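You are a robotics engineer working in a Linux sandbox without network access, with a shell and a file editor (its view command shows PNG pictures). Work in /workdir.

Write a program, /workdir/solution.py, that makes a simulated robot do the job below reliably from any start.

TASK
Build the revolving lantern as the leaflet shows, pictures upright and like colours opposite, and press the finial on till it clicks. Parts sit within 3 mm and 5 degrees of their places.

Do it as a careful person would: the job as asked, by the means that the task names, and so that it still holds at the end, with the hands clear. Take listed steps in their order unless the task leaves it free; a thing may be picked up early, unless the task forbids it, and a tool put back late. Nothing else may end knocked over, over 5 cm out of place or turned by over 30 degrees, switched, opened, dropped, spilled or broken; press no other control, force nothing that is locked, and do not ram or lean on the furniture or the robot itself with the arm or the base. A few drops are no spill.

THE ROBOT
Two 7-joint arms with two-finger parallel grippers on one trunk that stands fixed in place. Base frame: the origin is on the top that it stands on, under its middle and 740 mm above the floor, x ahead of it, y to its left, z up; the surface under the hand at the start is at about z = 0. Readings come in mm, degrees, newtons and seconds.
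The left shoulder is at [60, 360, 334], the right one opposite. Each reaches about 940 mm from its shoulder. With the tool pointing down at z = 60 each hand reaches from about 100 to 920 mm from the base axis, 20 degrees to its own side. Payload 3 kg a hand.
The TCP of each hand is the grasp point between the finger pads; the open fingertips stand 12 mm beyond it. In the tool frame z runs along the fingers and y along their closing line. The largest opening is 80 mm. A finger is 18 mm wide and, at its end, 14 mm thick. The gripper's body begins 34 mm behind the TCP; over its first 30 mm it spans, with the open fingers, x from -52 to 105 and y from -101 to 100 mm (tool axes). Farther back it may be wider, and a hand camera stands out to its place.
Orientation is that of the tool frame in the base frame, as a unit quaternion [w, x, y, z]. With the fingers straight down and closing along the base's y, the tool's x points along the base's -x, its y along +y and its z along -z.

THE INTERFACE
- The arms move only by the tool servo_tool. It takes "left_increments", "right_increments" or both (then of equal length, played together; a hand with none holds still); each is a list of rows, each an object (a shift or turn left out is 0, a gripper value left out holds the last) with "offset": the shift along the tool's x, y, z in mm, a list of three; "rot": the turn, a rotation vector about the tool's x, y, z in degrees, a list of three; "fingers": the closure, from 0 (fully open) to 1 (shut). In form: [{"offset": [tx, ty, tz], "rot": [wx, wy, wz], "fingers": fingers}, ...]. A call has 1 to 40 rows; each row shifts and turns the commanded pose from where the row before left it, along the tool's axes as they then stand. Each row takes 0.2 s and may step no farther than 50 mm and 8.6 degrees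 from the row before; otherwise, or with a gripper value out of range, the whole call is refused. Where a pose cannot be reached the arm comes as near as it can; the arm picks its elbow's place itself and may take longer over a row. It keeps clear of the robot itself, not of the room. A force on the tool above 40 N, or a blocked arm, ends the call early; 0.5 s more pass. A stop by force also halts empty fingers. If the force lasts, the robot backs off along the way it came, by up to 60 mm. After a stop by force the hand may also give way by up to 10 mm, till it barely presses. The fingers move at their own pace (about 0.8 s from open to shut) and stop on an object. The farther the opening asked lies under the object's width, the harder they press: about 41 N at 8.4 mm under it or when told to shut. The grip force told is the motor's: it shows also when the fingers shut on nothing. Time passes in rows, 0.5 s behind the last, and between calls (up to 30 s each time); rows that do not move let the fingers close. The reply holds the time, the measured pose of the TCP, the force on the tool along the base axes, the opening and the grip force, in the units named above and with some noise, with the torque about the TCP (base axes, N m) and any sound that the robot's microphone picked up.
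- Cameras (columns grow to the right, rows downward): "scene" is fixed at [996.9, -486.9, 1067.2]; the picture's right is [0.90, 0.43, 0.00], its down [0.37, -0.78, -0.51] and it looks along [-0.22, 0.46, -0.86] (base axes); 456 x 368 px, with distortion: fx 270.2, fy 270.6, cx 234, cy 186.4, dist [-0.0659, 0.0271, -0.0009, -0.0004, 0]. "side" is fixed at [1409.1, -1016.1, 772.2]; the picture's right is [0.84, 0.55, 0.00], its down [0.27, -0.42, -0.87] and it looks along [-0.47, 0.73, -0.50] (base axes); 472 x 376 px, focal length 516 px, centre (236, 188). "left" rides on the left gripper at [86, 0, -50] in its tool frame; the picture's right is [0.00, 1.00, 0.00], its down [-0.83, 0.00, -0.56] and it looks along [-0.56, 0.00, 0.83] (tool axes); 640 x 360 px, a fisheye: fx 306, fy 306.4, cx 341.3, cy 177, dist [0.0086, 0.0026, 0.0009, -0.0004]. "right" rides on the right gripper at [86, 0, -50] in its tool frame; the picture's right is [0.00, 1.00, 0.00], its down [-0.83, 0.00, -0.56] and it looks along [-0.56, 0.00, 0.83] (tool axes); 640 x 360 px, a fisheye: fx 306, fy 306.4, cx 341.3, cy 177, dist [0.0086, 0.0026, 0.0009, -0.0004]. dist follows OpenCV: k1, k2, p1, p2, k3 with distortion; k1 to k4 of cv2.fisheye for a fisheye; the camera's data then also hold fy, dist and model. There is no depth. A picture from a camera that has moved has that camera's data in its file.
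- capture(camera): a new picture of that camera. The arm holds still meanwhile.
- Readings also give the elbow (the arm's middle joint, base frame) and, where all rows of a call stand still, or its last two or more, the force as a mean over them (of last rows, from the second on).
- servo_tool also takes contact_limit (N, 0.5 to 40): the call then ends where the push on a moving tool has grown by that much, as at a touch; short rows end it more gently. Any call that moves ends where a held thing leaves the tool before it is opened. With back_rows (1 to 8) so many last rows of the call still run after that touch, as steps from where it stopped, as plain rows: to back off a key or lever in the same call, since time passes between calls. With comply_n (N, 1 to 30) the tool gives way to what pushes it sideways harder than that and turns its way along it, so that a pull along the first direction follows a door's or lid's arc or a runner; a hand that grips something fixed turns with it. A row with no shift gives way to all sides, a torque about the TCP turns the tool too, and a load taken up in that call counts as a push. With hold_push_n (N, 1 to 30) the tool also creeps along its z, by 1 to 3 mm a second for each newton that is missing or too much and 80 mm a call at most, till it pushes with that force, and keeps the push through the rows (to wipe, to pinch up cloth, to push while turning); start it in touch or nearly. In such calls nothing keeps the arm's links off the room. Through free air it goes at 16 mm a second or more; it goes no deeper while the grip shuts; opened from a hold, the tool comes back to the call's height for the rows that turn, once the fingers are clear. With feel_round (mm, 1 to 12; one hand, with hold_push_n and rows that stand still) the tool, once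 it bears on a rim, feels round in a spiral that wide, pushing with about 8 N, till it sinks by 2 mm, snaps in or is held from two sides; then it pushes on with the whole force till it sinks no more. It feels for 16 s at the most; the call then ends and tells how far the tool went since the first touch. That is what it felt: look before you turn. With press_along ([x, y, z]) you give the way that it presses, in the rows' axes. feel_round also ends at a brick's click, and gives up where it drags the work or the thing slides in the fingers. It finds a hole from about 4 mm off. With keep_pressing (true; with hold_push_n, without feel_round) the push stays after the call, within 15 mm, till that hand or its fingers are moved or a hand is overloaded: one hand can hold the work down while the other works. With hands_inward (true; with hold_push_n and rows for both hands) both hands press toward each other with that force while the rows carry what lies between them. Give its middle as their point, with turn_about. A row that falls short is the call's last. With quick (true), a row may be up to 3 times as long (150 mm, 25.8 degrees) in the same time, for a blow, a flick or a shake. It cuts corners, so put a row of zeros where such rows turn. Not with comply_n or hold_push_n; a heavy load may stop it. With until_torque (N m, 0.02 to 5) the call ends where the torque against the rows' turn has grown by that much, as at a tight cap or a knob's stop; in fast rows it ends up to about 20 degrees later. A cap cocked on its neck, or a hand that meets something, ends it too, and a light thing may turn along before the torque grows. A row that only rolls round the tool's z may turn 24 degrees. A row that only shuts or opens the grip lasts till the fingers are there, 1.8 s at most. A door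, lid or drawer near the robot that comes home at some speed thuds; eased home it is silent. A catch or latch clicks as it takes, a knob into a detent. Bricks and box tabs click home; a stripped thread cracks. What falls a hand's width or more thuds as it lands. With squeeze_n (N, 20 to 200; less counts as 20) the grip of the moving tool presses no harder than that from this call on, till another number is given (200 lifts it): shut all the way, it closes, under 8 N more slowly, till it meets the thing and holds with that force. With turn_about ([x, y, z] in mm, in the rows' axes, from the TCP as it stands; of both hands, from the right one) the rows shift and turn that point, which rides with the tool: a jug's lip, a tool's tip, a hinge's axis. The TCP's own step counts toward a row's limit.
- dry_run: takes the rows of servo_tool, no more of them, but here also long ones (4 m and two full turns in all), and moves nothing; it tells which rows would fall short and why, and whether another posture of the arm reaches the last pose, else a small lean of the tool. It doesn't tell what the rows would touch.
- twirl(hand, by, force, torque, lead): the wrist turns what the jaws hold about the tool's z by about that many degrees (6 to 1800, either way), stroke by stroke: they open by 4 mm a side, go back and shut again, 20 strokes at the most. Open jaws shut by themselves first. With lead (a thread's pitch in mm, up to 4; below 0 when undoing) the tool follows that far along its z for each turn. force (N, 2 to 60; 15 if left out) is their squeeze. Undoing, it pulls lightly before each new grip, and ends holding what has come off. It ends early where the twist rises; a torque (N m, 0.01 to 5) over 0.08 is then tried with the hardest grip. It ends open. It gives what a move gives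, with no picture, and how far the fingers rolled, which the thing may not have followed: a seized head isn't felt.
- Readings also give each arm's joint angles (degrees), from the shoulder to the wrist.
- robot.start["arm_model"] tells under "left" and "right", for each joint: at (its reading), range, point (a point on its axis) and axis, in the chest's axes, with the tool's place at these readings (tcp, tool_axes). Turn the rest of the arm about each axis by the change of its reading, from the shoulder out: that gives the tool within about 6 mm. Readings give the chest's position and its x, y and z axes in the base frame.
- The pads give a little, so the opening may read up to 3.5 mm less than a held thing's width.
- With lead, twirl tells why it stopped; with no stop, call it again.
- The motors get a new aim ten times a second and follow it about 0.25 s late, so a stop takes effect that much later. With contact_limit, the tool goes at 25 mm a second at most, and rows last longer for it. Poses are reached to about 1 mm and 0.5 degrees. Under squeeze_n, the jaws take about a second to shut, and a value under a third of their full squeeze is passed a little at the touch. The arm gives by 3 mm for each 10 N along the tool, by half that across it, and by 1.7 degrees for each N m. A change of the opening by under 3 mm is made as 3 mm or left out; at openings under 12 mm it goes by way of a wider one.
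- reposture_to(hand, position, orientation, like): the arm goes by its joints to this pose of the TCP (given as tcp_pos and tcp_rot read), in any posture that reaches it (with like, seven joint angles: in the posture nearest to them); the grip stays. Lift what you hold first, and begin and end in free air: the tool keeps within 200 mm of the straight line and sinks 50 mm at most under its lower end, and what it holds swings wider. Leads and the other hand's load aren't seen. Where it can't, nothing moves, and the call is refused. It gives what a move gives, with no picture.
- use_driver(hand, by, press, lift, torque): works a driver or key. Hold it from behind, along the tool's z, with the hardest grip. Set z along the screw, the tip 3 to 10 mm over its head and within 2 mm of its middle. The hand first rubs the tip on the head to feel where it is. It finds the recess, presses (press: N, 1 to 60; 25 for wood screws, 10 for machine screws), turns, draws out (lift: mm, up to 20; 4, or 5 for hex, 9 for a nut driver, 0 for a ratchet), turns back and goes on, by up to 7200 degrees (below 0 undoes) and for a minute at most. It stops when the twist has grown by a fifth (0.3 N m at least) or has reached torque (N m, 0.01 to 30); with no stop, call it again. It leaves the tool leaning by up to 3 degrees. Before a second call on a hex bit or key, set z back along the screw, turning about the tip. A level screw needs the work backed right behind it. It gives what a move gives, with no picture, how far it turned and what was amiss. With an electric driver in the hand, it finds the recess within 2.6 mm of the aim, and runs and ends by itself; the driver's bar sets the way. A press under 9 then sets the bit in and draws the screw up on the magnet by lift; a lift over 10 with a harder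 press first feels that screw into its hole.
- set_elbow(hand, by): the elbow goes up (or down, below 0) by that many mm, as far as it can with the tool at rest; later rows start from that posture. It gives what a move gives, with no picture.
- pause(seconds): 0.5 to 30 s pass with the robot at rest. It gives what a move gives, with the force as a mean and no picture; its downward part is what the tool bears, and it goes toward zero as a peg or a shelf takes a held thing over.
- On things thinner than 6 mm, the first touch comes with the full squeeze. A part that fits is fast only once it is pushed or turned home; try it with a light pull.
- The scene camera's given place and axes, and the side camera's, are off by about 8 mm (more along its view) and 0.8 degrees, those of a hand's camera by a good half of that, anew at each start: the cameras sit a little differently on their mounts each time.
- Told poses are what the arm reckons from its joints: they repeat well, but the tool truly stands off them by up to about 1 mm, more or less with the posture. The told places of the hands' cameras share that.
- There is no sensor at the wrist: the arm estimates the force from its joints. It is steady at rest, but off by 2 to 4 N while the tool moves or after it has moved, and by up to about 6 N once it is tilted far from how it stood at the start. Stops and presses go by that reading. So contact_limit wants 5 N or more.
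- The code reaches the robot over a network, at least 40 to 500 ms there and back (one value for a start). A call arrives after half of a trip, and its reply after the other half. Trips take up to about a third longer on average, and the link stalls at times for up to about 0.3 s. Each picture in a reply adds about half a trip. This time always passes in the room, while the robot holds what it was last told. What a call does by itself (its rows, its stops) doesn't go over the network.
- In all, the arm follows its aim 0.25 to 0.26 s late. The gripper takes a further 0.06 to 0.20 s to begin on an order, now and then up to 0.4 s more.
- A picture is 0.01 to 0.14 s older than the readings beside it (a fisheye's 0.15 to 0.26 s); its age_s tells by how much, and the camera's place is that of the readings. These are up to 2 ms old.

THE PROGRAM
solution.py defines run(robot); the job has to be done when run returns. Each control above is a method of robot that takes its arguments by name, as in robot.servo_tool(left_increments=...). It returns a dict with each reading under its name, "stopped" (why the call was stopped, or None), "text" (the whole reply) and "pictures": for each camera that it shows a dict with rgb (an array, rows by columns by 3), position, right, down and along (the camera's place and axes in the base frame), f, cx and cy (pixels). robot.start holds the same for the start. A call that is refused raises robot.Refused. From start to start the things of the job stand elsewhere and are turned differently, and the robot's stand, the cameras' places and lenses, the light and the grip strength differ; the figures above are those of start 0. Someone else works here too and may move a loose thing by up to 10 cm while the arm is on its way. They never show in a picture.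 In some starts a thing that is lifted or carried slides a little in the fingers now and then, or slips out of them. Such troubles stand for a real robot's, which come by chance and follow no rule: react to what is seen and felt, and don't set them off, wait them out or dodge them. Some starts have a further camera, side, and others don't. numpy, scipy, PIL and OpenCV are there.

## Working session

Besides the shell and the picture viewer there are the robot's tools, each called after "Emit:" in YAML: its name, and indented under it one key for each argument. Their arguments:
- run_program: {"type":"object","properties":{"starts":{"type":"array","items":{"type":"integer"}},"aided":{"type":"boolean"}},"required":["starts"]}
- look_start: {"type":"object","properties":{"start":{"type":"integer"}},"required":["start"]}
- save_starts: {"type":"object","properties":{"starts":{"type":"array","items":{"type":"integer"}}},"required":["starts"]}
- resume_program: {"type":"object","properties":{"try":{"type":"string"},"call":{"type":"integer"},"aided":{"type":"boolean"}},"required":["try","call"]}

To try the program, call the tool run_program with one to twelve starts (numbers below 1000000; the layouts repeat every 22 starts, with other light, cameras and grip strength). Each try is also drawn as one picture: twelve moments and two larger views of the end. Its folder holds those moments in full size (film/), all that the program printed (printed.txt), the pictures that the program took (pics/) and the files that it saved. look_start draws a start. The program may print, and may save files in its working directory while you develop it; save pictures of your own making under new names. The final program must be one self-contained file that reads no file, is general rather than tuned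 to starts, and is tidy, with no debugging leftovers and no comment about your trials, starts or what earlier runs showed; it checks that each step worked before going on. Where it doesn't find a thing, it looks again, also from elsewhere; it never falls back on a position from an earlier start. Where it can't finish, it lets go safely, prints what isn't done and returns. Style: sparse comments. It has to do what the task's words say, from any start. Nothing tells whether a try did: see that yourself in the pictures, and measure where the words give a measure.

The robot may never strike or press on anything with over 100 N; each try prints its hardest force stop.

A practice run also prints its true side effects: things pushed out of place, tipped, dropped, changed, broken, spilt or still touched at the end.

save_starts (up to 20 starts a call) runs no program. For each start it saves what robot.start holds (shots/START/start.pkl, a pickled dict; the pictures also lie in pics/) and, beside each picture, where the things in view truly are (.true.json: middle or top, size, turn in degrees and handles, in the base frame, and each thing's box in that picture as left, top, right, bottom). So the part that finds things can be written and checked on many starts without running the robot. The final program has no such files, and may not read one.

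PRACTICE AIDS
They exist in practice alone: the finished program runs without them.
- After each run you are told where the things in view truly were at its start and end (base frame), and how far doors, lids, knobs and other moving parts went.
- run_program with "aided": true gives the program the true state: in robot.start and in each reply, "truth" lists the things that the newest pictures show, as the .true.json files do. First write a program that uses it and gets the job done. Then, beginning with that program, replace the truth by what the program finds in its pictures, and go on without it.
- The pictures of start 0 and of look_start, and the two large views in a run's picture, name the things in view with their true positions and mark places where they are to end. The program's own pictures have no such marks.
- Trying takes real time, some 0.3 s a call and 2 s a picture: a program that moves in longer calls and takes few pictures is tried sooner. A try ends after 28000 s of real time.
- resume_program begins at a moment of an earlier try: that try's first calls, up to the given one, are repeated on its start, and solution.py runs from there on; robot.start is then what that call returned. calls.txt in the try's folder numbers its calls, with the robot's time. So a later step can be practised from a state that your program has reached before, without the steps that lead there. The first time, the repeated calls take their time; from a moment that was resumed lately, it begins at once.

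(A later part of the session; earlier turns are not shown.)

```bash
cd /workdir; cat src/h_plan.py src/i_body.py src/j_build.py
```

```text
# ---------------------------------------------------------------- planning

SWIVELS = np.arange(-60, 61, 15.)
FINGER_BALLS = 12


def cover(solids, radius=8.):
    """Balls that fill the given solids."""
    balls = []
    for s in solids:
        r = min(radius, max(s.half.min(), 4))
        inner = np.maximum(s.half - r, 0)
        points = grid(*(np.linspace(-h, h, int(np.ceil(h / 9)) + 1) for h in inner))
        if s.form != 'box':
            points[:, :2] *= np.minimum(1, inner[0] / (np.hypot(*points[:, :2].T) + 1e-9))[:, None]
        balls.append(np.c_[apply(s.pose, points), np.full(len(points), r)])
    return np.vstack(balls)


def rate(arm, poses, way, gap, solids, now):
    """How well the arm gets from poses + way straight to each of the poses: scores, and the joints to start in.

    A score over 0 leaves the hand and the arm clear of the solids."""
    scores, starts = np.full(len(poses), -99.), np.full((len(poses), 7), np.nan)
    index, swivel = np.repeat(np.arange(len(poses)), len(SWIVELS)), np.tile(SWIVELS, len(poses))
    q = arm.solve(poses[index], swivel)
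    reached = np.unique(index[~np.isnan(q[:, 0])])
    if not len(reached):
        return scores, starts
    way = np.broadcast_to(way, (len(poses), 3))
    steps = int(np.linalg.norm(way, axis=1).max() // 25) + 1
    gaps = np.min([clearances(solids, placed_balls(moved(poses[reached], way[reached] * t), arm.hand_balls(gap)))
                   for t in np.linspace(0, 1, steps + 1)], 0)
    room = np.full(len(poses), -99.)
    room[reached] = np.where(gaps[:, :FINGER_BALLS].min(1) > -1, 2 * gaps[:, FINGER_BALLS:].min(1), -99)
    keep = (room[index] > 0) & ~np.isnan(q[:, 0])
    if not keep.any():
        return scores, starts
    index, swivel, q = index[keep], swivel[keep], q[keep]
    start = arm.follow(q, moved(poses[index], way[index]), steps)
    keep = ~np.isnan(start[:, 0])
    index, swivel, q, start = index[keep], swivel[keep], q[keep], start[keep]
    if not keep.any():
        return scores, starts
    room = np.min([room[index]] + [clearances(solids, arm.balls(x), 30).min(1) for x in (q, start)], 0)
    bend = -np.degrees(np.maximum(q[:, 3], start[:, 3]))
    ease = np.exp(-np.abs(swivel) / 250 - np.abs(start - now).max(1) / 25) * (.4 + .6 * ramp(bend, 35, 60))
    score = np.where(room > 0, (1 - np.exp(-room / 8)) * ease, room)
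    for k in np.argsort(score):
        scores[index[k]], starts[index[k]] = score[k], start[k]
    return scores, starts


def route(arm, start, goal, tool_balls, solids, margin=14.):
    """Joint poses that lead from start to goal in straight legs, clear of the solids; None if none do."""
    def room(q):
        return clearances(solids, arm.balls(q, tool_balls), 40).min(1)

    ends = np.array([start, goal])
    end_tcp, end_room = arm.frames(ends)[:, 7, :3, 3], room(ends)

    def clear(a, b):
        q = np.linspace(a, b, int(np.abs(a - b).max() / .04) + 3)
        tcp = arm.frames(q)[:, 7, :3, 3]
        strays = np.linalg.norm(tcp - np.linspace(tcp[0], tcp[-1], len(q)), axis=1).max()
        if strays > 170 or tcp[:, 2].min() < min(tcp[0, 2], tcp[-1, 2]) - 35:
            return False
        # The margin is less near the two ends, where things may be close.
        near = np.linalg.norm(tcp[:, None] - end_tcp, axis=2) / 8 + end_room - 2
        return bool((room(q) > np.minimum(margin, near.min(1))).all())

    if clear(start, goal):
        return [goal]
    random = np.random.default_rng(0)
    share = random.choice([0, .25, .5, .75, 1], (160, 1))
    vias = start + share * (goal - start)
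    raised = moved(arm.frames(vias)[:, 7], random.normal([-10, 0, 0], 25, (160, 3))
                   + np.linspace(20, 300, 160)[:, None] * [-.3, 0, 1])
    vias = arm.follow(vias, raised, 4)
    share, vias = share[~np.isnan(vias[:, 0]), 0], vias[~np.isnan(vias[:, 0])]
    share, vias = share[room(vias) > margin], vias[room(vias) > margin]
    firsts, lasts = [], []
    for t, via in zip(share, vias):
        first, last = t < 1 and clear(start, via), t > 0 and clear(via, goal)
        if first and last:
            return [via, goal]
        for a, b in [(via, b) for b in lasts[-4:] if first] + [(a, via) for a in firsts[-4:] if last]:
            if clear(a, b):
                return [a, b, goal]
        firsts += [via] * bool(first)
        lasts += [via] * bool(last)
    return None


# ---------------------------------------------------------------- moving and looking

Load = namedtuple('Load', 'name in_hand')
# Tool poses (point, heading, tilt, spin) from which the right hand looks the table over; the left mirrors them.
SURVEY = (((700, -200, 390), 0, 0, -100), ((600, -330, 400), 0, -15, 180), ((720, -480, 380), 0, 0, 90),
          ((720, -160, 380), 10, 5, 100), ((790, -110, 340), 15, 25, 15), ((790, -430, 340), 0, 25, 0))
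PARKING = ((520, -470, 440), 0, 0, 90)


class Body:
    """The robot with what it knows of its surroundings."""

    def __init__(self, robot):
        self.robot, self.state = robot, robot.start
        self.arms = {hand: Arm(hand, self.state['chest position']) for hand in HANDS}
        self.scene = Scene()
        self.loads = dict.fromkeys(HANDS)
        self.mounts = {hand: np.eye(4) for hand in HANDS}
        self.greys = {hand: np.full(3, 128.) for hand in HANDS}

    def call(self, control, **arguments):
        self.state = getattr(self.robot, control)(**arguments)
        return self.state['stopped']

    def tool(self, hand):
        T = moved(np.eye(4), self.state[hand + '_tcp_pos'])
        T[:3, :3] = Rotation.from_quat(np.roll(self.state[hand + '_tcp_rot'], -1)).as_matrix()
        return T

    def joints(self, hand):
        return self.arms[hand].from_readings(self.state[hand + '_joint angles'])

    def gap(self, hand):
        return self.state[hand + '_finger_gap']

    def force(self, hand):
        return np.array(self.state[hand + '_ft_force'], float)

    def held(self, hand):
        return self.tool(hand) @ self.loads[hand].in_hand

    def obstacles(self, but=(), scene=None):
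        return (scene or self.scene).solids(but) + [TABLE, box(200, 900, 0, 130, 245)]

    def glide(self, hand, T, speed=150., gap=None, **options):
        """Moves the tool straight to T; tells why it stopped, if it did."""
        change = inv(self.tool(hand)) @ T
        shift, turn = change[:3, 3], rotvec(change[:3, :3])
        n = int(max(np.linalg.norm(shift) / (.2 * speed), np.linalg.norm(turn) / 6)) + 1
        rows = [{'offset': (shift @ twist(np.r_[0, 0, 0, turn * i / n])[:3, :3] / n).tolist(),
                 'rot': (turn / n).tolist()} for i in range(n)]
        if gap is not None:
            rows[0]['fingers'] = 1 - gap / 80
        for i in range(0, n, 40):
            if self.call('servo_tool', **{hand + '_increments': rows[i:i + 40]}, **options):
                return self.state['stopped']
        return None

    def nudge(self, hand, shift, speed=150., **options):
        return self.glide(hand, moved(self.tool(hand), shift), speed, **options)

    def fingers(self, hand, gap, **options):
        self.call('servo_tool', **{hand + '_increments': [{'fingers': 1 - gap / 80}]}, **options)

    def travel(self, hand, goal):
        """Takes the arm to the joint pose by a clear way."""
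        arm, load = self.arms[hand], self.loads[hand]
        balls = arm.hand_balls(self.gap(hand))
        if load:
            balls = np.vstack([balls, cover(solids_of(kind_of(load.name), load.in_hand))])
        other = OTHER[hand]
        other_balls = self.arms[other].balls(self.joints(other), [(0, -55, -50, 75), (0, 55, -50, 75), (50, 0, -60, 75)])
        solids = self.obstacles() + [ball(b[3], 0)._replace(pose=pose(*b[:3])) for b in other_balls[0]]
        legs = route(arm, self.joints(hand), goal, balls, solids) or route(arm, self.joints(hand), goal, balls, solids, 4)
        if legs is None:
            raise Failed(f'the {hand} arm finds no clear way')
        for q in legs:
            T = arm.frames(q)[0, 7]
            stopped = self.call('reposture_to', hand=hand, position=T[:3, 3].tolist(), like=arm.to_readings(q),
                                orientation=np.roll(Rotation.from_matrix(T[:3, :3]).as_quat(), 1).tolist())
            if stopped:
                raise Failed(f'the {hand} arm was stopped on its way: {stopped}')

    def posture(self, hand, point, heading, tilt, spin):
        s = self.arms[hand].side
        T = tool_pose(np.multiply(point, [1, s, 1]), heading * s, tilt, spin * s)
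        return self.arms[hand].solve(T[None], np.zeros(1))[0]

    def park(self, hand):
        q = self.posture(hand, *PARKING)
        if np.abs(q - self.joints(hand)).max() > .1:
            self.travel(hand, q)

    def look(self, hand):
        self.call('pause', seconds=.5)
        view = View(self.robot.capture(camera=hand)['pictures'][hand], hand, self.tool(hand), self.gap(hand))
        view.pose = view.told @ self.mounts[hand]
        self.greys[hand] = view.balance(self.greys[hand])
        return view

    def survey(self):
        views = []
        for hand in HANDS:
            self.park(OTHER[hand])
            for viewpoint in SURVEY:
                self.travel(hand, self.posture(hand, *viewpoint))
                views.append(self.look(hand))
        return views

    def get_bearings(self):
        """Rises clear of the table, looks it over, sets the cameras' mounts right and finds all parts."""
        for hand in HANDS:
            self.nudge(hand, UP * max(0, 420 - self.tool(hand)[2, 3]), 220, gap=80)
        self.scene.poses['unknown'] = pose()
        self.park('right')
        views = self.survey()
        del self.scene.poses['unknown']
        self.mounts = calibrate(views)
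        for v in views:
            v.pose = v.told @ self.mounts[v.hand]
        self.scene.find_leaflets(views)
        for kind in LOOSE:
            if kind in ('base', 'finial'):
                maps = Maps(views, self.scene.solids(), y_range=(-680, 640))
            if self.scene.find(kind, views, maps) < .25:
                raise Failed(f'the {kind} is nowhere to be seen')
        change = self.scene.refine(views)
        self.mounts = {hand: self.mounts[hand] @ change[hand] for hand in HANDS}
        for name in [n for n in self.scene.poses if kind_of(n) != 'leaflet']:
            self.scene.move(name, self.scene.measure(name, views, reaches=(5, 2))[0])
        return views


# ---------------------------------------------------------------- picking and placing

def reach_of(tilt):
    """How far the fingertips reach below the TCP."""
    return 12 * np.cos(np.radians(tilt)) + 9 * abs(np.sin(np.radians(tilt)))


# turns: how often the part matches itself in a full turn (0: round); width: between the pads; opening: on the way
# to it; tips: height of the fingertips on it; aside: of the grip from its axis; hover: rise after the grip;
# entry: length of the way into its seat.
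Handling = namedtuple('Handling', 'turns width opening tips aside tilts hover entry')
HANDLING = {
    'light': Handling(0, 40, 56, 6.5, 0, range(-50, 51, 10), 60, 4),
    'spindle': Handling(0, 6, 26, 60, 0, range(-50, 51, 10), 60, 12),
    'drum': Handling(0, 14, 34, 57, 0, range(-40, 41, 10), 60, 54),
    'post': Handling(4, 16, 30, 98, 0, range(-50, 51, 5), 60, 11),
    'panel': Handling(2, 4, 16, 88, 0, range(-25, 26, 5), 70, 121),
    'frame': Handling(4, 33.5, 52, 1.5, 53.15, range(-40, 41, 10), 60, 11),
    'roof': Handling(4, 26, 46, 37, 0, range(-50, 51, 10), 60, 8),
}
PLACES = {'light': [pose(z=18)], 'spindle': [pose(z=24)], 'drum': [pose(z=51)],
          'post': [pose(x, y, 7) for x, y in CORNERS],
          'panel': [pose(yaw=a) @ pose(0, 53, 18) for a in range(0, 360, 90)],
          'frame': [pose(z=128)], 'roof': [pose(z=132)]}
Plan = namedtuple('Plan', 'score hand name grip pick_start seat place_start')


def turns_of(kind):
    return np.array([pose(yaw=a) for a in np.arange(0, 360, 360 / (HANDLING[kind].turns or 24))])


def grips_of(kind):
    h = HANDLING[kind]
    return np.array([tool_pose((0, y, h.tips + reach_of(t)), 0, t) for t in h.tilts for y in {-h.aside, h.aside}])


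def facing(seat, T, turns):
    """The seat turned about its axis as near to T as the part's symmetry allows."""
    yaw = yaw_of(inv(seat) @ T)
    return seat @ pose(yaw=np.round(yaw * turns / 360) * 360 / turns if turns else yaw)


class Hands(Body):
    def options(self, hand, name, T, rise, grips):
        """For each grip on a part at T: the best score, the turn that gives it, and the joints to start in."""
        kind = kind_of(name)
        turns = turns_of(kind)
        solids = self.obstacles([name]) + solids_of(kind, T)
        poses = (T @ turns[None] @ grips[:, None]).reshape(-1, 4, 4)
        scores, starts = rate(self.arms[hand], poses, rise * UP, HANDLING[kind].opening, solids, self.joints(hand))
        scores, starts = scores.reshape(len(grips), -1), starts.reshape(len(grips), -1, 7)
        best = np.arange(len(grips)), scores.argmax(1)
        return scores[best], turns[best[1]], starts[best]

    def plans(self, names, seats):
        """The best way to take each part to each seat."""
        kind = kind_of(names[0])
        h, grips, found = HANDLING[kind], grips_of(kind), []
        # A camera that leans over the fingers sees less of what they hold.
        upright = np.exp(-(grips[:, 0, 2] / np.where(grips[:, 0, 2] > 0, .6, 1.1))**2)
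        for hand in HANDS:
            picks = {name: self.options(hand, name, self.scene.poses[name], h.hover, grips) for name in names}
            for seat in seats:
                place = self.options(hand, names[0], self.scene.poses['base'] @ seat, h.entry + 30, grips)
                for name, pick in picks.items():
                    scores = np.maximum(pick[0], 0) * np.maximum(place[0], 0) * upright
                    k = scores.argmax()
                    found.append(Plan(scores[k], hand, name, pick[1][k] @ grips[k], pick[2][k], seat, place[2][k]))
        return found

    def pick(self, plan):
        hand, name = plan.hand, plan.name
        h = HANDLING[kind_of(name)]
        self.park(OTHER[hand])
        self.fingers(hand, h.opening)
        self.travel(hand, plan.pick_start)
        view, whole = self.look(hand), self.scene.carriers.get(name, name)
        T, share = self.scene.measure(whole, [view])
        if share < .3:
            raise Failed(f'the {kind_of(whole)} is not where it was')
        self.scene.move(whole, T)
        if whole != name:
            seat = T @ SEATS[whole][name]
            leans = (-2, 0, 2) if kind_of(name) == 'panel' else (0,)
            fits = [self.scene.measure(name, [view], seat @ pose(roll=lean), (7, 4, 2)) for lean in leans]
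            self.scene.move(name, max(fits, key=lambda f: f[1])[0])
        T = self.scene.poses[name]
        self.glide(hand, moved(T @ plan.grip, 28 * UP), 60)
        if self.glide(hand, T @ plan.grip, 25, contact_limit=8):
            raise Failed(f'something is in the way of the {kind_of(name)}')
        self.fingers(hand, 0)
        if abs(self.gap(hand) - h.width + 1) > 4:
            raise Failed(f'the fingers missed the {kind_of(name)}')
        in_hand = inv(self.tool(hand)) @ T
        in_hand[1, 3] = inv(plan.grip)[1, 3]
        self.loads[hand] = Load(name, in_hand)
        del self.scene.poses[name]
        self.scene.carriers.pop(name, None)
        self.nudge(hand, 25 * UP, 30)
        self.nudge(hand, (h.hover - 25) * UP, 80)

    def sight(self, hand):
        """Measures the held part and the lantern in one picture."""
        view, (name, in_hand) = self.look(hand), self.loads[hand]
        shape, others = SHAPES[kind_of(name)], self.scene.solids()
        T, share = fit([view], shape, self.held(hand), [.7, .7, .5, .3, .7, .3], others, view.tool, (5, 2))
        slid, better = fit([view], shape, self.held(hand), [4, .7, 4, .3, 5, .3], others, view.tool, (14, 7, 4, 2))
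        if better > share + .15:
            T = slid
            self.loads[hand] = Load(name, inv(view.tool) @ T)
        base = self.scene.poses['base']
        firm = ['base'] + [n for n in self.scene.riders('base') if kind_of(n) in ('post', 'frame')]
        shape = [s for n in firm for s in solids_of(n, inv(base) @ self.scene.poses[n])]
        base, share = fit([view], shape, base, [6, 6, 1, .2, .2, 6], self.scene.solids(firm) + solids_of(name, T))
        self.scene.move('base', base)
        return inv(view.tool) @ T

    def place(self, plan):
        hand, name = plan.hand, plan.name
        h = HANDLING[kind_of(name)]

        def goal(rise):
            seat = facing(self.scene.poses['base'] @ plan.seat, self.held(hand), h.turns)
            return moved(seat @ inv(in_hand), rise * UP)

        self.travel(hand, plan.place_start)
        in_hand = self.sight(hand)
        self.glide(hand, goal(h.entry + 7), 40)
        in_hand = self.sight(hand)
        self.glide(hand, goal(h.entry + 3), 15)
        for attempt in range(4):
            self.glide(hand, goal(-5), 15, contact_limit=6)
            short = (self.tool(hand) - goal(0))[2, 3]
            log('   SHORT', name, short, (self.tool(hand) - goal(0))[:2, 3])  #DEV
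            in_hand = self.sight(hand)
            if short < 2.5:
                break
            self.glide(hand, goal(short + 3), 15)
        self.fingers(hand, h.opening)
        self.scene.poses[name], self.scene.carriers[name] = goal(0) @ in_hand, 'base'
        self.loads[hand] = None
        self.nudge(hand, 50 * UP, 60)
        T, share = self.scene.measure(name, [self.look(hand)])
```

```bash
cd /workdir; cat dev/hooks.py dev/x2.py dev/res.py dev/build.py dev/cp.py dev/load.py dev/lg.sh dev/fv.py dev/sub.py
```

```text
import pickle, time, traceback, base64, zlib
np.set_printoptions(precision=2, suppress=True, linewidth=200)
VIEWS, FITS, NCALL, LAST = [], [], [0], [0]
def log(*a): print(*a, file=open('log.txt', 'a'))
def v6(T): return np.r_[T[:3, 3], rotvec(T[:3, :3])]
_call = Body.call
def call(self, control, **kw):
    r = _call(self, control, **kw); NCALL[0] += 1; LAST[0] = NCALL[0]
    h = kw.get('hand') or ('left' if 'left_increments' in kw else 'right' if 'right_increments' in kw else getattr(self, 'lasthand', 'right'))
    self.lasthand = h
    o = {k: v for k, v in kw.items() if k not in ('hand', 'position', 'orientation', 'like', 'left_increments', 'right_increments', 'seconds')}
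    snd = self.state.get('sound') or self.state.get('sounds') or ''
    log(f"  [{NCALL[0]} {self.state['time_s']}] {control[:5]} {h[0]} {o or ''} p{self.tool(h)[:3,3]} F{self.force(h)} M{np.array(self.state[h+'_moment'])} g{self.gap(h)} {(r or '')[:75]} {snd}")
    print(NCALL[0], self.state['text'], file=open('text.txt', 'a'))
    return r
Body.call = call
_look = Body.look
def look(self, hand):
    v = _look(self, hand); NCALL[0] += 1; v.index = len(VIEWS); VIEWS.append(v); log(f'  view {v.index} {hand}'); return v
Body.look = look
_fit = fit
def fit(views, shape, T, spread, others, pivot=None, *a, **k):
    kind = ([n for n, s in SHAPES.items() if s is shape] + ['lantern'])[0]
    X, share = _fit(views, shape, T, spread, others, pivot, *a, **k)
    if len(views) < 4:
        P = T if pivot is None else pivot
        FITS.append(([v.index for v in views], kind, T, X, share, others, spread, pivot, [tuple(s) for s in shape]))
        log(f'  fit {len(FITS)-1} {kind} v{[v.index for v in views]} share {share:.2f} d{v6(inv(P) @ X @ inv(T) @ P)} at {X[:3,3]} yaw {yaw_of(X):.1f} lean {lean_of(X):.1f}')
    return X, share
def checkpoint(self, tag):
    d = {k: v for k, v in self.__dict__.items() if k not in ('robot', 'state', 'arms', 'scene')}
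    d['loads'] = {h: l and tuple(l) for h, l in self.loads.items()}
    pickle.dump((d, self.scene.__dict__, LAST[0]), open(f'cp_{tag}.pkl', 'wb')); log(f'== {tag} call {LAST[0]} t {self.state["time_s"]}')
def restore(self, blob):
    d, sc, NCALL[0] = pickle.loads(zlib.decompress(base64.b64decode(blob)))
    self.__dict__.update(d); self.scene.__dict__.update(sc); self.loads = {h: l and Load(*l) for h, l in d['loads'].items()}
def dump():
    vs = [dict({k: x for k, x in v.__dict__.items() if k not in ('maps', 'image', 'fingers')}, fingers=[tuple(s) for s in v.fingers], grey=np.median((v.rgb / (v.image + 1e-6)).reshape(-1, 3)[::7], 0)) for v in VIEWS]
    fs = [f[:5] + ([tuple(s) for s in f[5]],) + f[6:] for f in FITS]
    pickle.dump((vs, fs), open('fits.pkl', 'wb'))


def job(b, kind):
    names = [n for n in b.scene.poses if kind_of(n) == kind and b.scene.carriers.get(n) != 'base']
    done = [b.scene.poses[n] for n in b.scene.poses if kind_of(n) == kind and b.scene.carriers.get(n) == 'base']
    seats = [s for s in PLACES[kind] if all(np.linalg.norm((b.scene.poses['base'] @ s - T)[:3, 3]) > 20 for T in done)]
    t = time.process_time(); plans = b.plans(names, seats)
    if kind == 'panel': plans = [p for p in plans if any(p.seat is s for s in PLACES['panel'][int(p.name[-1]) % 2::2])]
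    best = [max([p for p in plans if p.seat is s], key=lambda p: p.score) for s in seats]
    log('PLANS', [(p.name, p.hand, round(p.score, 2)) for p in best], round(time.process_time() - t, 1))
    best = [p for p in best if p.score > 0]
    p = min(best, key=lambda p: p.score)
    log('JOB', p.name, p.hand, p.score, 'grip', v6(p.grip), 'tilt', 180 - lean_of(p.grip), 'seat', p.seat[:3, 3])
    b.pick(p); checkpoint(b, 'held_' + p.name.replace('#', '')); b.place(p); checkpoint(b, p.name.replace('#', ''))


def run(robot):
    b = Hands(robot)
    try:
        if 'BLOB' in globals(): restore(b, BLOB)
        else: b.get_bearings(); checkpoint(b, 'survey')
        for kind in KINDS:
            while any(kind_of(n) == kind and b.scene.carriers.get(n) != 'base' for n in b.scene.poses): job(b, kind)
        for h in HANDS: b.park(h)
    except Exception:
        log(traceback.format_exc()); print('EXC')
    dump()

KINDS = ['light', 'spindle', 'drum', 'post', 'panel', 'frame', 'roof']
# usage: res.py RUN TAG xfile [call]  -> solution.py that restores the checkpoint
import sys,pickle,zlib,base64,build,glob
run,tag,x=sys.argv[1:4]
d,sc,n=pickle.load(open(f'/workdir/runs/{run}/cp_{tag}.pkl','rb'))
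if len(sys.argv)>4: n=int(sys.argv[4])
blob=base64.b64encode(zlib.compress(pickle.dumps((d,sc,n)))).decode()
open('/workdir/solution.py','w').write(build.text(sorted(glob.glob('/workdir/src/[a-x]_*.py'))+['/workdir/dev/hooks.py','/workdir/dev/'+x])+f'\nBLOB = {blob!r}\n')
print('try',run,'call',n)
import glob,sys,re
def text(files,final=False):
    out=''.join(open(f).read() for f in files)
    if final: out=''.join(l for l in out.splitlines(True) if not l.rstrip().endswith('#DEV'))
    return out
def load(*extra):
    import types
    m=types.ModuleType('sol'); src=text(sorted(glob.glob('/workdir/src/[a-x]_*.py'))+list(extra))
    open('/tmp/sol_all.py','w').write(src)
    exec(compile(src,'/tmp/sol_all.py','exec'),m.__dict__); sys.modules['sol']=m
    return m
if __name__=='__main__':
    final='final' in sys.argv
    extra=[a for a in sys.argv[1:] if a.endswith('.py')]
    open('/workdir/solution.py','w').write(text(sorted(glob.glob('/workdir/src/[a-x]_*.py'))+extra,final))
import build,sys,pickle
if 'sol' not in sys.modules: build.load('/workdir/dev/hooks.py')
from sol import *
import sol
class R: pass
def body(run,tag,cls=None):
    r=R(); r.start=pickle.load(open('/workdir/shots/5/start.pkl','rb')); b=(cls or getattr(sol,'Builder',Hands))(r)
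    d,sc,n=pickle.load(open(f'/workdir/runs/{run}/cp_{tag}.pkl','rb')); b.__dict__.update(d); b.scene.__dict__.update(sc)
    b.loads={h:l and Load(*l) for h,l in d['loads'].items()}
    return b
import pickle,numpy as np,cv2
from sol import *
def load(run):
    vs,fs=pickle.load(open(f'/workdir/runs/{run}/fits.pkl','rb')); V=[]
    for d in vs:
        v=View.__new__(View); v.__dict__.update(d); v.fingers=[Solid(*s) for s in d['fingers']]; v.maps={}
        v.image=cv2.GaussianBlur((v.rgb/d['grey']).astype(np.float32),(0,0),.6); V.append(v)
    F=[f[:5]+([Solid(*s) for s in f[5]],)+f[6:] for f in fs]
    return {v.index:v for v in V},F
#!/bin/bash
# short log: no pauses/repos/plain servos
sed -n "${2:-1,\$}p" /workdir/runs/$1/log.txt | grep -v -E "\] (pause|repos)|^  view|servo .  p" | sed -e 's/the force on the tool changed.*//' -e "s/'contact_limit'/cl/" | cut -c1-190
import build,sys
build.load()
from load import *
from meas import sheet
def draw(v,kind,T,others,scale=3,pad=30,reach=3,full=False,raw=False):
    im=cv2.resize(v.rgb[:,:,::-1],None,fx=scale,fy=scale,interpolation=cv2.INTER_CUBIC)
    P,px,n,pa=visible_outline(v,placed(T,SHAPES[kind] if isinstance(kind,str) else [Solid(*s) for s in kind]),others)
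    if len(P) and not raw:
        off,sure=trace(v,px,n,pa,reach)
        for p,o,s in zip(px,off,sure):
            c=(0,255,0) if s>.4 and abs(o)<1 else (0,255,255) if s>.4 else (255,0,255)
            cv2.circle(im,tuple(np.rint(((p+.5)*scale-.5)*4).astype(int)),4,c,-1,cv2.LINE_AA,2)
    if not full:
        if not len(P): px=v.project(T[:3,3])[None]
        a=np.maximum(px.min(0)-pad,0)*scale; b=(px.max(0)+pad)*scale
        im=im[int(a[1]):int(b[1]),int(a[0]):int(b[0])]
    return np.ascontiguousarray(im[::-1,::-1])
if __name__=='__main__':
    V,F=load(sys.argv[1]); ims=[]; scale=3
    for a in sys.argv[2:]:
        if a[0]=='x': scale=float(a[1:]); continue
        if a[0]=='v': im=np.ascontiguousarray(cv2.resize(V[int(a[1:])].rgb[::-1,::-1,::-1],None,fx=scale,fy=scale,interpolation=cv2.INTER_CUBIC))
        else:
            f=F[int(a.rstrip('r'))]; im=draw(V[f[0][-1]],f[1] if f[1] in SHAPES else f[8],f[3],f[5],scale,raw=a[-1]=='r')
        cv2.putText(im,a,(3,14),0,.5,(255,0,0),2); ims.append(im)
    sheet(ims,W=1600)
def sub(f,a,b,n=1):
    f='/workdir/'+f; s=open(f).read(); assert a in s,(f,a); open(f,'w').write(s.replace(a,b) if n==0 else s.replace(a,b,n))
```

```bash
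cd /workdir; cat dev/plan1.py dev/feas2.py dev/feas4.py dev/feas5.py dev/top.py dev/data.py dev/det3.py; ls runs shots view
```

```text
import build,sys
build.load('/workdir/dev/hooks.py')
from data import *
import sol
from feas2 import scene
class R: pass
def body(s):
    r=R(); r.start=pickle.load(open(f'/workdir/shots/{s}/start.pkl','rb')); b=Hands(r); b.scene=scene(s); return b
if __name__=='__main__':
  for s in map(int,sys.argv[1:]):
    b=body(s); out=[]; t=time.time()
    for kind in ['light','spindle','drum']+['post']*4+['panel']*4+['frame','roof']:
        names = [n for n in b.scene.poses if kind_of(n) == kind and b.scene.carriers.get(n) != 'base']
        done = [b.scene.poses[n] for n in b.scene.poses if kind_of(n) == kind and b.scene.carriers.get(n) == 'base']
        seats = [s_ for s_ in PLACES[kind] if all(np.linalg.norm((b.scene.poses['base'] @ s_ - T)[:3, 3]) > 20 for T in done)]
        plans=b.plans(names,seats)
        best = [max([p for p in plans if p.seat is s_], key=lambda p: p.score) for s_ in seats]
        p=min([p for p in best if p.score>0] or best,key=lambda p:p.score)
        out.append(f'{p.name[:2]}{p.name[-1]}{p.hand[0]}{np.degrees(np.arcsin((inv(p.grip)[0,2])))*1:.0f}:{p.score:.2f}' if p.score>0 else f'**{p.name}**')
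        b.scene.poses[p.name]=b.scene.poses['base']@p.seat; b.scene.carriers[p.name]='base'
    print(s,' '.join(out),f'{time.time()-t:.0f}s',flush=True)
import build,time,sys
if "sol" not in sys.modules: build.load()
from data import *
ARM={h:Arm(h,[0,0,334]) for h in HANDS}
def scene(s):
    S=Scene(); S.poses,S.carriers=pickle.load(open(rundir(s)+'/scene.pkl','rb'))
    y=max(S.poses[f'leaflet#{i}'][1,3] for i in (0,1)); S.poses['leaflet#2']=pose(551,y+490)
    return S
def low(t): return 12*np.cos(np.radians(t))+9*np.sin(np.radians(t))
def which(S,balls):
    best=(99,)
    for k in list(S.poses)+['table']:
        d=clearances([TABLE] if k=='table' else solids_of(kind_of(k),S.poses[k]),balls)
        if d.min()<best[0]: best=(round(float(d.min())),k[:9],int(d.argmin()))
    return best
def best(S,name,h,TT,info):
    A=ARM[h]; sw=np.arange(-80,81,10.); so=S.solids()+[TABLE]
    T=np.repeat(TT,len(sw),0); q=A.solve(T,np.tile(sw,len(TT))); ok=np.flatnonzero(~np.isnan(q[:,0]))
    if not len(ok): return -99,''
    b=A.balls(q[ok],A.body_balls); c=clearances(so,b,30).min(1); k=c.argmax()
    return c[k],f'{h[0]}{info[ok[k]//len(sw)]} sw{sw[ok[k]%len(sw)]:.0f} e{-np.degrees(q[ok[k],3]):.0f} {which(S,b[k])}'
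if __name__=='__main__':
  for A in ARM.values(): A.high[3]=np.radians(-35)
  for s in range(22):
    S=scene(s)
    for name in ['light','drum','spindle','post#0','post#1','post#2','post#3','panel#0','panel#1','panel#2','panel#3','frame','roof','finial']:
        P=S.poses[name]; k=kind_of(name); P0=pose(*P[:3,3],yaw_of(P))
        if k=='finial': P0=pose(*apply(P,[0,0,9.5])[:2])
        hs={'light':range(0,360,10),'drum':range(0,360,10),'spindle':range(0,360,10),'finial':range(0,360,10),'panel':(0,180)}.get(k,range(0,360,90))
        pt=lambda t:{'light':(-3,0,low(t)+8),'drum':(-3,0,low(t)+60),'finial':(-3,0,low(t)+3),'spindle':(0,0,78),'post':(0,0,116),'panel':(0,0,107),'frame':(0,52.5,low(t)),'roof':(0,0,40+low(t))}[k]
        C=[(a,t,sp) for a in hs for t in (range(-45,46,5) if k=='frame' else range(0,51,5)) for sp in (0,180)]
        TT=np.array([P0@pose(yaw=a)@tool_pose(pt(t),0,t,sp) for a,t,sp in C])
        r=[best(S,name,h,TT,C) for h in HANDS]
        if max(r)[0]<8: print(s,name,P[:2,3].round(),'|',r[0][1],'|',r[1][1],flush=True)
        del S.poses[name]
from cp import *
from feas2 import scene,which
ARM={h:Arm(h,[0,0,334]) for h in HANDS}
def best(S,h,TT,info,gap=50):
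    A=ARM[h]; sw=np.arange(-90,91,15.); so=S.solids()+[TABLE]
    T=np.repeat(TT,len(sw),0); q=A.solve(T,np.tile(sw,len(TT))); ok=np.flatnonzero(~np.isnan(q[:,0]))
    if not len(ok): return '-'
    b=A.balls(q[ok],A.body_balls); c=clearances(so,b,30).min(1); k=c.argmax()
    return f'{h[0]}{info[ok[k]//len(sw)]} sw{sw[ok[k]%len(sw)]:.0f} e{-np.degrees(q[ok[k],3]):.0f} {which(S,b[k])}'
if __name__=='__main__':
  for name,ss in (('light',(6,7,9,11,13,14,15,17,18,19,20,21)),('finial',range(22))):
    for s in ss:
        S=scene(s); P=S.poses.pop(name)
        if name=='finial': p=apply(P,[0,0,9.5]); z0=1
        else: p=P[:3,3]; z0=6
        C=[(a,t) for a in range(0,360,10) for t in range(-50,56,5)]
        TT=np.array([tool_pose((p[0],p[1],z0+reach_of(t)),a,t) for a,t in C])
        r=[best(S,h,TT,C) for h in HANDS]
        if name=='finial' and any('(30' in x or '(2' in x and '(2,' not in x for x in r): continue
        print(name,s,p[:2].round(),'|',' | '.join(r),flush=True)
from cp import *
from feas2 import scene
ARM={h:Arm(h,[0,0,334]) for h in HANDS}
def finished(S):
    F=Scene(); F.poses={n:T for n,T in S.poses.items() if kind_of(n) not in PLACES and n!='finial'}
    for k,ss in PLACES.items():
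        for i,s in enumerate(ss): F.poses[f'{k}#{i}']=S.poses['base']@s
    return F
ts=[-85,-80,-75,-70,-65,65,70,75,80,85]
G=np.array([tool_pose((0,0,9.5),0,t)@pose(z=-7.5) for t in ts]); TU=np.array([pose(yaw=a) for a in range(0,360,15)])
print(ts)
for s in range(22):
    S=scene(s); F=finished(S); so=F.solids()+[TABLE,box(200,900,0,130,245)]; out=''
    for h in HANDS:
        for T,rise in ((F.poses['base']@pose(z=132+53+4),30),(S.poses['finial'],50)):
            P=(T@TU[None]@G[:,None]).reshape(-1,4,4)
            sc=rate(ARM[h],P,rise*UP,36,so,np.zeros(7))[0].reshape(len(G),-1).max(1)
            out+=h[0]+' '+''.join(str(int(x*10)) if x>0 else '.' for x in sc)+'  '
    print(s,S.poses['base'][:2,3].round(),out)
for h in HANDS:
  for x,y in ((650,0),(720,-100),(780,-250),(780,-400)):
    y*=ARM[h].side; so=[s for n in S.poses if 'leaflet' in n for s in solids_of(n,S.poses[n])]+[TABLE]
    for a in range(90,271,30):
        P=((pose(x,y,0,a)@FINIAL_REST)@TU[None]@G[:,None]).reshape(-1,4,4)
        sc=rate(ARM[h],P,50*UP,36,so,np.zeros(7))[0].reshape(len(G),-1).max(1)
        print(h[0],x,y,a,''.join(str(int(x*10)) if x>0 else '.' for x in sc),end=' | ')
    print()
from cp import *
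from feas2 import scene
from meas import sheet
COL={'base':(0,0,200),'frame':(80,80,255),'roof':(0,150,0),'light':(0,220,255),'drum':(200,0,200),'finial':(255,0,0),'leaflet':(180,180,180),'panel':(0,120,255),'post':(0,50,100)}
def top(S,label='',k=.5,extra=()):
    W,H=int(1300*k),int(560*k); im=np.full((H,W,3),255,np.uint8)
    px=lambda p:np.rint(np.c_[(650-p[:,1])*k,(990-p[:,0])*k]).astype(np.int32)
    for y in (360,-360):
        for r in (805,900): cv2.circle(im,tuple(px(np.array([[60,y]]))[0].tolist()),int(r*k),(220,200,200),1)
    cv2.line(im,(0,int(40*k)),(W,int(40*k)),(0,0,0),1)
    for n,T in sorted(S.poses.items(),key=lambda a:'stand' not in a[0]):
        for s in solids_of(n,T):
            P=grid((-1,1),(-1,1),(-1,1))*s.half if s.form=='box' else np.c_[circle(s.half[0],16),np.zeros(16)]
            cv2.fillConvexPoly(im,cv2.convexHull(px(apply(s.pose,P))),COL.get(kind_of(n),(120,180,220)))
    for p in extra: cv2.circle(im,tuple(px(np.array([p]))[0].tolist()),3,(0,0,0),-1)
    cv2.putText(im,label,(3,15),0,.6,(0,0,0),2); cv2.rectangle(im,(0,0),(W-1,H-1),(0,0,0)); return im
if __name__=='__main__': sheet([top(scene(int(s)),s,.4) for s in sys.argv[1:]],W=1600)
import glob,os,pickle,numpy as np
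from sol import *
def rundir(s): return [d for d in sorted(glob.glob(f'/workdir/runs/0[01][069]_start{s}')) if os.path.exists(d+'/log.pkl')][-1]
CAM=np.eye(4); CAM[:3,3]=86,0,-50
def survey(s,run=None):
    run=run or rundir(s); L=pickle.load(open(run+'/log.pkl','rb')); V=[]
    for tag,h,r in L:
        if not h: continue
        p=r['pictures'][h]
        a=np.radians(34.25); C=CAM.copy(); C[:3,:3]=np.array([[0,1,0],[-np.cos(a),0,-np.sin(a)],[-np.sin(a),0,np.cos(a)]]).T
        v=View(p,h,np.eye(4),80); v=View(p,h,v.told@inv(C),80); V.append(v)
    fn=run+'/M2.pkl'
    if os.path.exists(fn): M=pickle.load(open(fn,'rb'))
    else: M=calibrate(V); pickle.dump(M,open(fn,'wb'))
    g=np.array([128.]*3)
    for v in V: v.pose=v.told@M[v.hand]; g=v.balance(g)
    return V
import build,sys; build.load()
from data import *
from world0 import world
from draw import *
import time
E={}
for s in map(int,sys.argv[1:]) if sys.argv[1:] else range(22):
    V=survey(s); W=world(s); t=time.time(); S=Scene(); n=S.find_leaflets(V)
    M=Maps(V,S.solids(),y_range=(-680,640)); sc={}
    for k in LOOSE:
        if k=='finial': M=Maps(V,S.solids(),y_range=(-680,640))
        sc[k]=S.find(k,V,M)
    ch=S.refine(V); out=[]
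    for k in LOOSE:
        T,sh=S.measure(k,V,reaches=(3,2)); S.move(k,T); X=W[k][1]
        m={'finial':360,'post stand':360,'panel stand':180,'light':1e-3,'drum':1e-3}.get(k,90)
        if k=='finial': T=T@pose(z=15,pitch=-109); X=X@pose(z=15,pitch=-109)
        if k=='frame': T=T@pose(z=6); X=X@pose(z=6)
        e=np.r_[(T-X)[:3,3],(yaw_of(T)-yaw_of(X)+m/2)%m-m/2]; E.setdefault(k,[]).append(e)
        out.append(f'{k[:5]} {sc[k]:.2f} {sh:.2f}')
    print(s,n,' | '.join(out),*[np.r_[c[:3,3],rotvec(c[:3,:3])].round(1) for c in ch.values()],f'{time.time()-t:.0f}s',flush=True)
    pickle.dump((S.poses,S.carriers),open(rundir(s)+'/scene.pkl','wb'))
for k,e in E.items(): e=np.array(e); print(k,e.mean(0).round(2),e.std(0).round(2),abs(e).max(0).round(1))
things=[(kind_of(n),T) for n,T in S.poses.items()]
sheet([overlay(V[i],things,1.5) for i in (0,3,4,10)],W=1920)
runs:
002_start1
004_start0
005_start0
006_start0
006_start19
007_start16
008_start0
009_start1
009_start10
009_start2
009_start3
009_start4
009_start5
009_start6
009_start7
009_start8
009_start9
010_start11
010_start12
010_start13
010_start14
010_start15
010_start16
010_start17
010_start18
010_start20
010_start21
011_start12
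012_start5
013_start5
014_start5
015_start5

shots:
0
1
10
11
12
13
14
15
16
17
18
19
2
20
21
22
23
3
4
5
6
7
8
9

view:
a.png
b.png
m_scene0.png
m_scene1.png
m_side0.png
m_side1.png
side0.png
v.png
v1.png
v2.png
v3.png
```

View /workdir/start0/pics/000_scene.png

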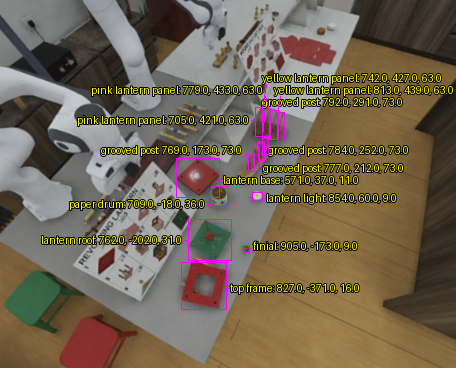

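```bash
cd /workdir/dev; cat meas.py | head -40; python top.py 0 1 2 3 4 5 6 7 8 9 10 11; ls ../runs/009_start1 ../runs/009_start1/pics | head -60
```

```text
from vis import *
import os
def cal(run):
    V=load(run); fn=f'/workdir/runs/{run}/M.pkl'
    if os.path.exists(fn): M=pickle.load(open(fn,'rb'))
    else: M=calibrate(V); pickle.dump(M,open(fn,'wb'))
    for v in V: v.mount(M[v.hand])
    return V
def ortho(v,o,ex,ey,xr,yr,res,step=10,gam=1):
    xs=np.arange(xr[0],xr[1],1/res); ys=np.arange(yr[1],yr[0],-1/res)
    P=np.array(o,float)+xs[None,:,None]*np.array(ex,float)+ys[:,None,None]*np.array(ey,float)
    uv=v.project(P).astype(np.float32)
    im=cv2.remap(v.rgb[:,:,::-1],uv[...,0],uv[...,1],cv2.INTER_CUBIC)
    im=(255*(im/255.)**gam).astype(np.uint8); ov=im.copy()
    for x in range(int(np.ceil(xr[0]/step))*step,int(xr[1]),step):
        c=int(round((x-xr[0])*res)); cv2.line(ov,(c,0),(c,len(ys)),(255,255,0),1); cv2.putText(im,str(x),(c+1,10),0,.35,(255,0,0),1)
    for y in range(int(np.ceil(yr[0]/step))*step,int(yr[1]),step):
        c=int(round((yr[1]-y)*res)); cv2.line(ov,(0,c),(len(xs),c),(255,255,0),1); cv2.putText(im,str(y),(0,c-1),0,.35,(255,0,0),1)
    return cv2.addWeighted(im,.7,ov,.3,0)
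def ax(yaw): a=np.radians(yaw); return np.array([np.cos(a),np.sin(a),0]),np.array([-np.sin(a),np.cos(a),0])
Z=np.array([0,0,1.])
def side(v,o,xr,yr,res,step=10,gam=1):
    d=np.array(o,float)-v.p; d[2]=0; d/=np.linalg.norm(d)
    return ortho(v,o,np.cross(d,Z),Z,xr,yr,res,step,gam)
def sheet(ims,fn='/workdir/view/v.png',W=1900):
    rows=[[]];w=0
    for im in ims:
        if w+im.shape[1]>W and rows[-1]: rows.append([]);w=0
        rows[-1].append(im);w+=im.shape[1]
    Wm=max(sum(i.shape[1] for i in r) for r in rows); out=[]
    for r in rows:
        h=max(i.shape[0] for i in r); a=np.zeros((h,Wm,3),np.uint8);x=0
        for i in r: a[:i.shape[0],x:x+i.shape[1]]=i;x+=i.shape[1]
        out.append(a)
    cv2.imwrite(fn,np.vstack(out))
../runs/009_start1:
M.pkl
M2.pkl
calls.txt
film
film.png
log.pkl
log.txt
pics
printed.txt
scene.pkl
solution.py

../runs/009_start1/pics:
000_left.json
000_left.png
000_right.json
000_right.png
000_scene.json
000_scene.png
000_side.json
000_side.png
007_right.json
007_right.png
010_right.json
010_right.png
012_right.json
012_right.png
015_right.json
015_right.png
017_right.json
017_right.png
020_right.json
020_right.png
025_left.json
025_left.png
028_left.json
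028_left.png
030_left.json
030_left.png
033_left.json
033_left.png
035_left.json
035_left.png
038_left.json
038_left.png
```

View /workdir/view/v.png

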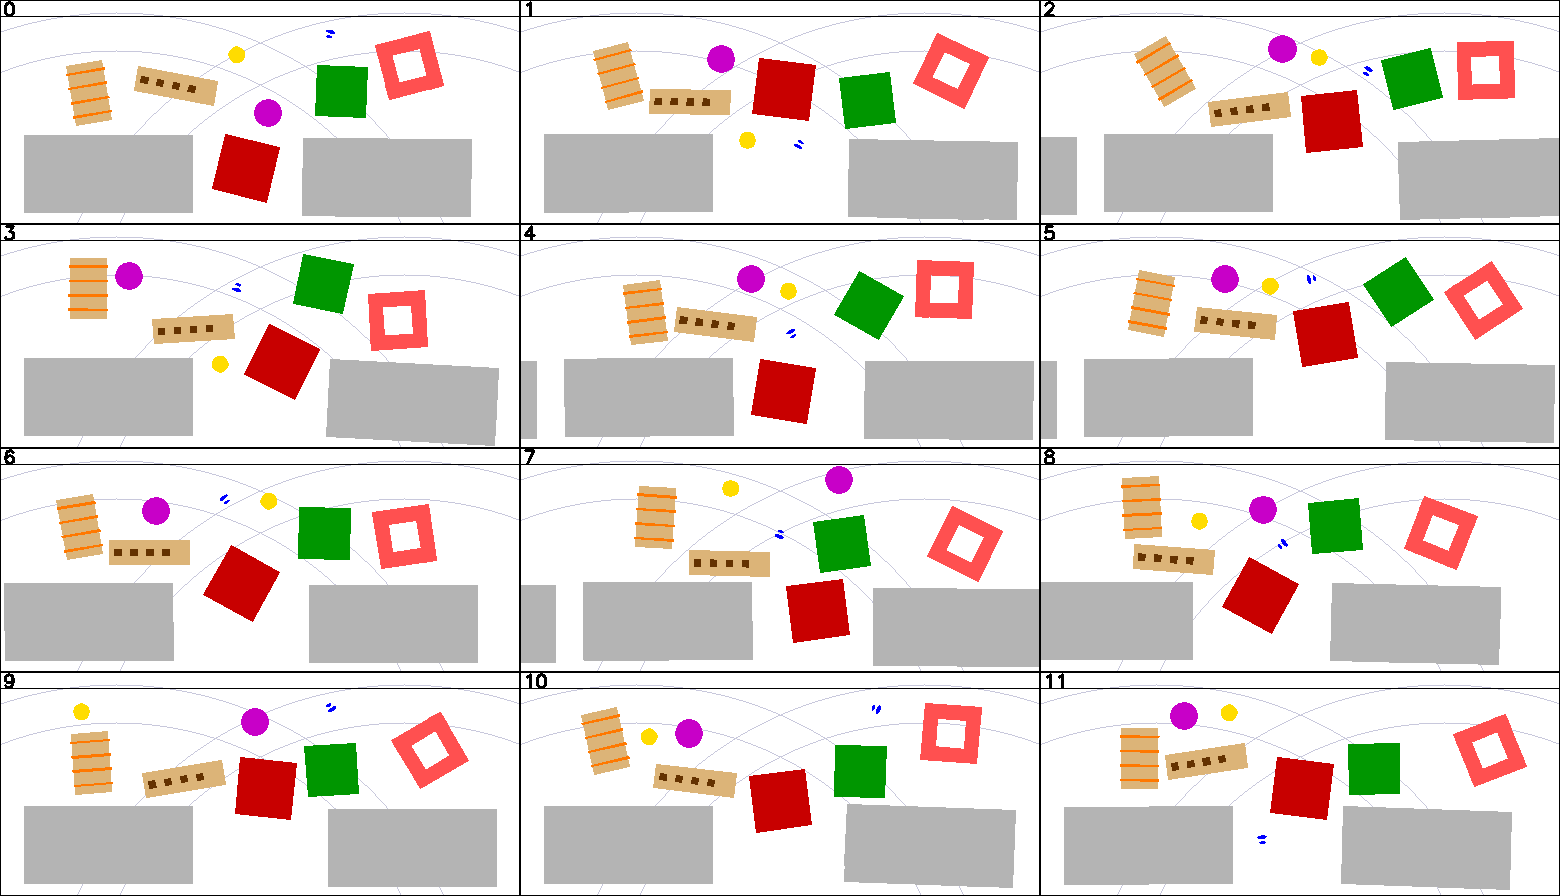

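```bash
cd /workdir/dev; python top.py 12 13 14 15 16 17 18 19 20 21; cp ../view/v.png ../view/v2.png; ls ../runs/00[2-8]*/ ../runs/011_start12 | head -100; cat ../runs/012_start5/printed.txt | head -30
```

```text
../runs/002_start1/:
pics

../runs/004_start0/:
calls.txt
film
film.png
log.pkl
pics
printed.txt
solution.py

../runs/005_start0/:
M.pkl
calls.txt
film
film.png
log.pkl
pics
printed.txt
solution.py

../runs/006_start0/:
M.pkl
M2.pkl
calls.txt
film
film.png
log.pkl
pics
printed.txt
scene.pkl
solution.py

../runs/006_start19/:
M.pkl
M2.pkl
calls.txt
film
film.png
log.pkl
pics
printed.txt
scene.pkl
solution.py

../runs/007_start16/:
calls.txt
film
film.png
log.pkl
log.txt
pics
printed.txt
solution.py

../runs/008_start0/:
calls.txt
film
film.png
log.pkl
log.txt
pics
printed.txt
solution.py

../runs/011_start12:
calls.txt
cp_survey.pkl
film
film.png
fits.pkl
log.txt
pics
printed.txt
solution.py
text.txt
EXC
```

View /workdir/view/v2.png

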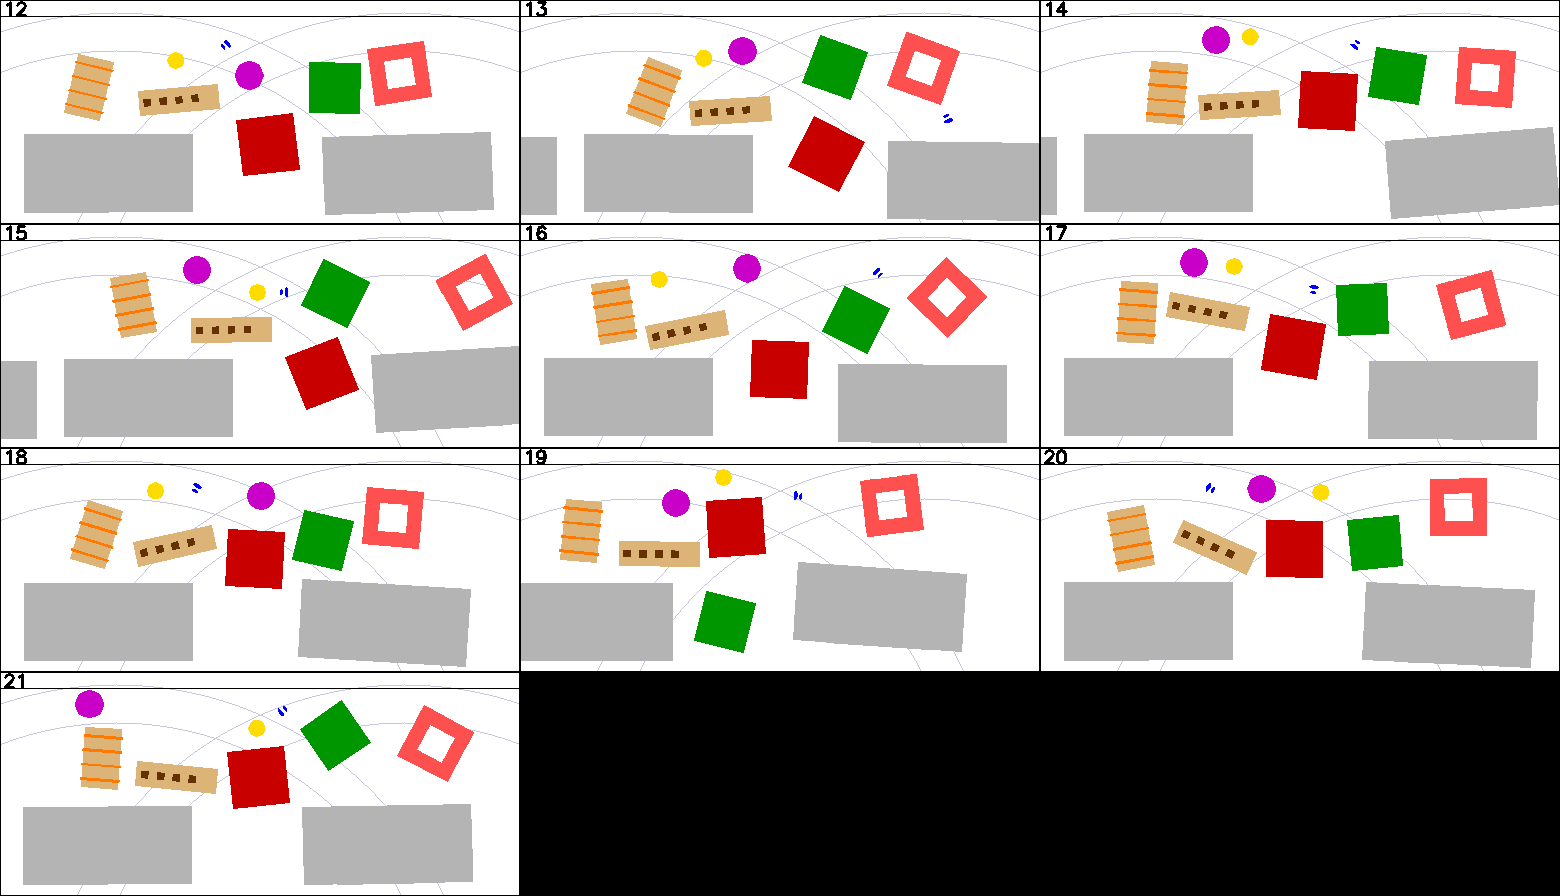

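```bash
cd /workdir; ls runs/004_start0/pics runs/005_start0/pics | grep png; python -c "
import cv2,glob,numpy as np
fs=sorted(glob.glob('runs/004_start0/pics/*right.png')+glob.glob('runs/004_start0/pics/*left.png'))[:12]
ims=[cv2.resize(cv2.imread(f),(400,225)) for f in fs]
for im,f in zip(ims,fs): cv2.putText(im,f[-14:],(3,15),0,.5,(255,0,0),1)
while len(ims)%4: ims.append(ims[0]*0)
cv2.imwrite('view/v.png',np.vstack([np.hstack(ims[i:i+4]) for i in range(0,len(ims),4)]))"
```

```text
000_left.png
000_right.png
000_scene.png
000_side.png
005_right.png
007_right.png
009_right.png
012_right.png
014_right.png
020_left.png
022_left.png
000_left.png
000_right.png
000_scene.png
000_side.png
007_right.png
011_right.png
014_right.png
018_right.png
022_right.png
027_right.png
030_right.png
035_right.png
040_right.png
045_right.png
053_left.png
058_left.png
062_left.png
068_left.png
072_left.png
075_left.png
085_left.png
```

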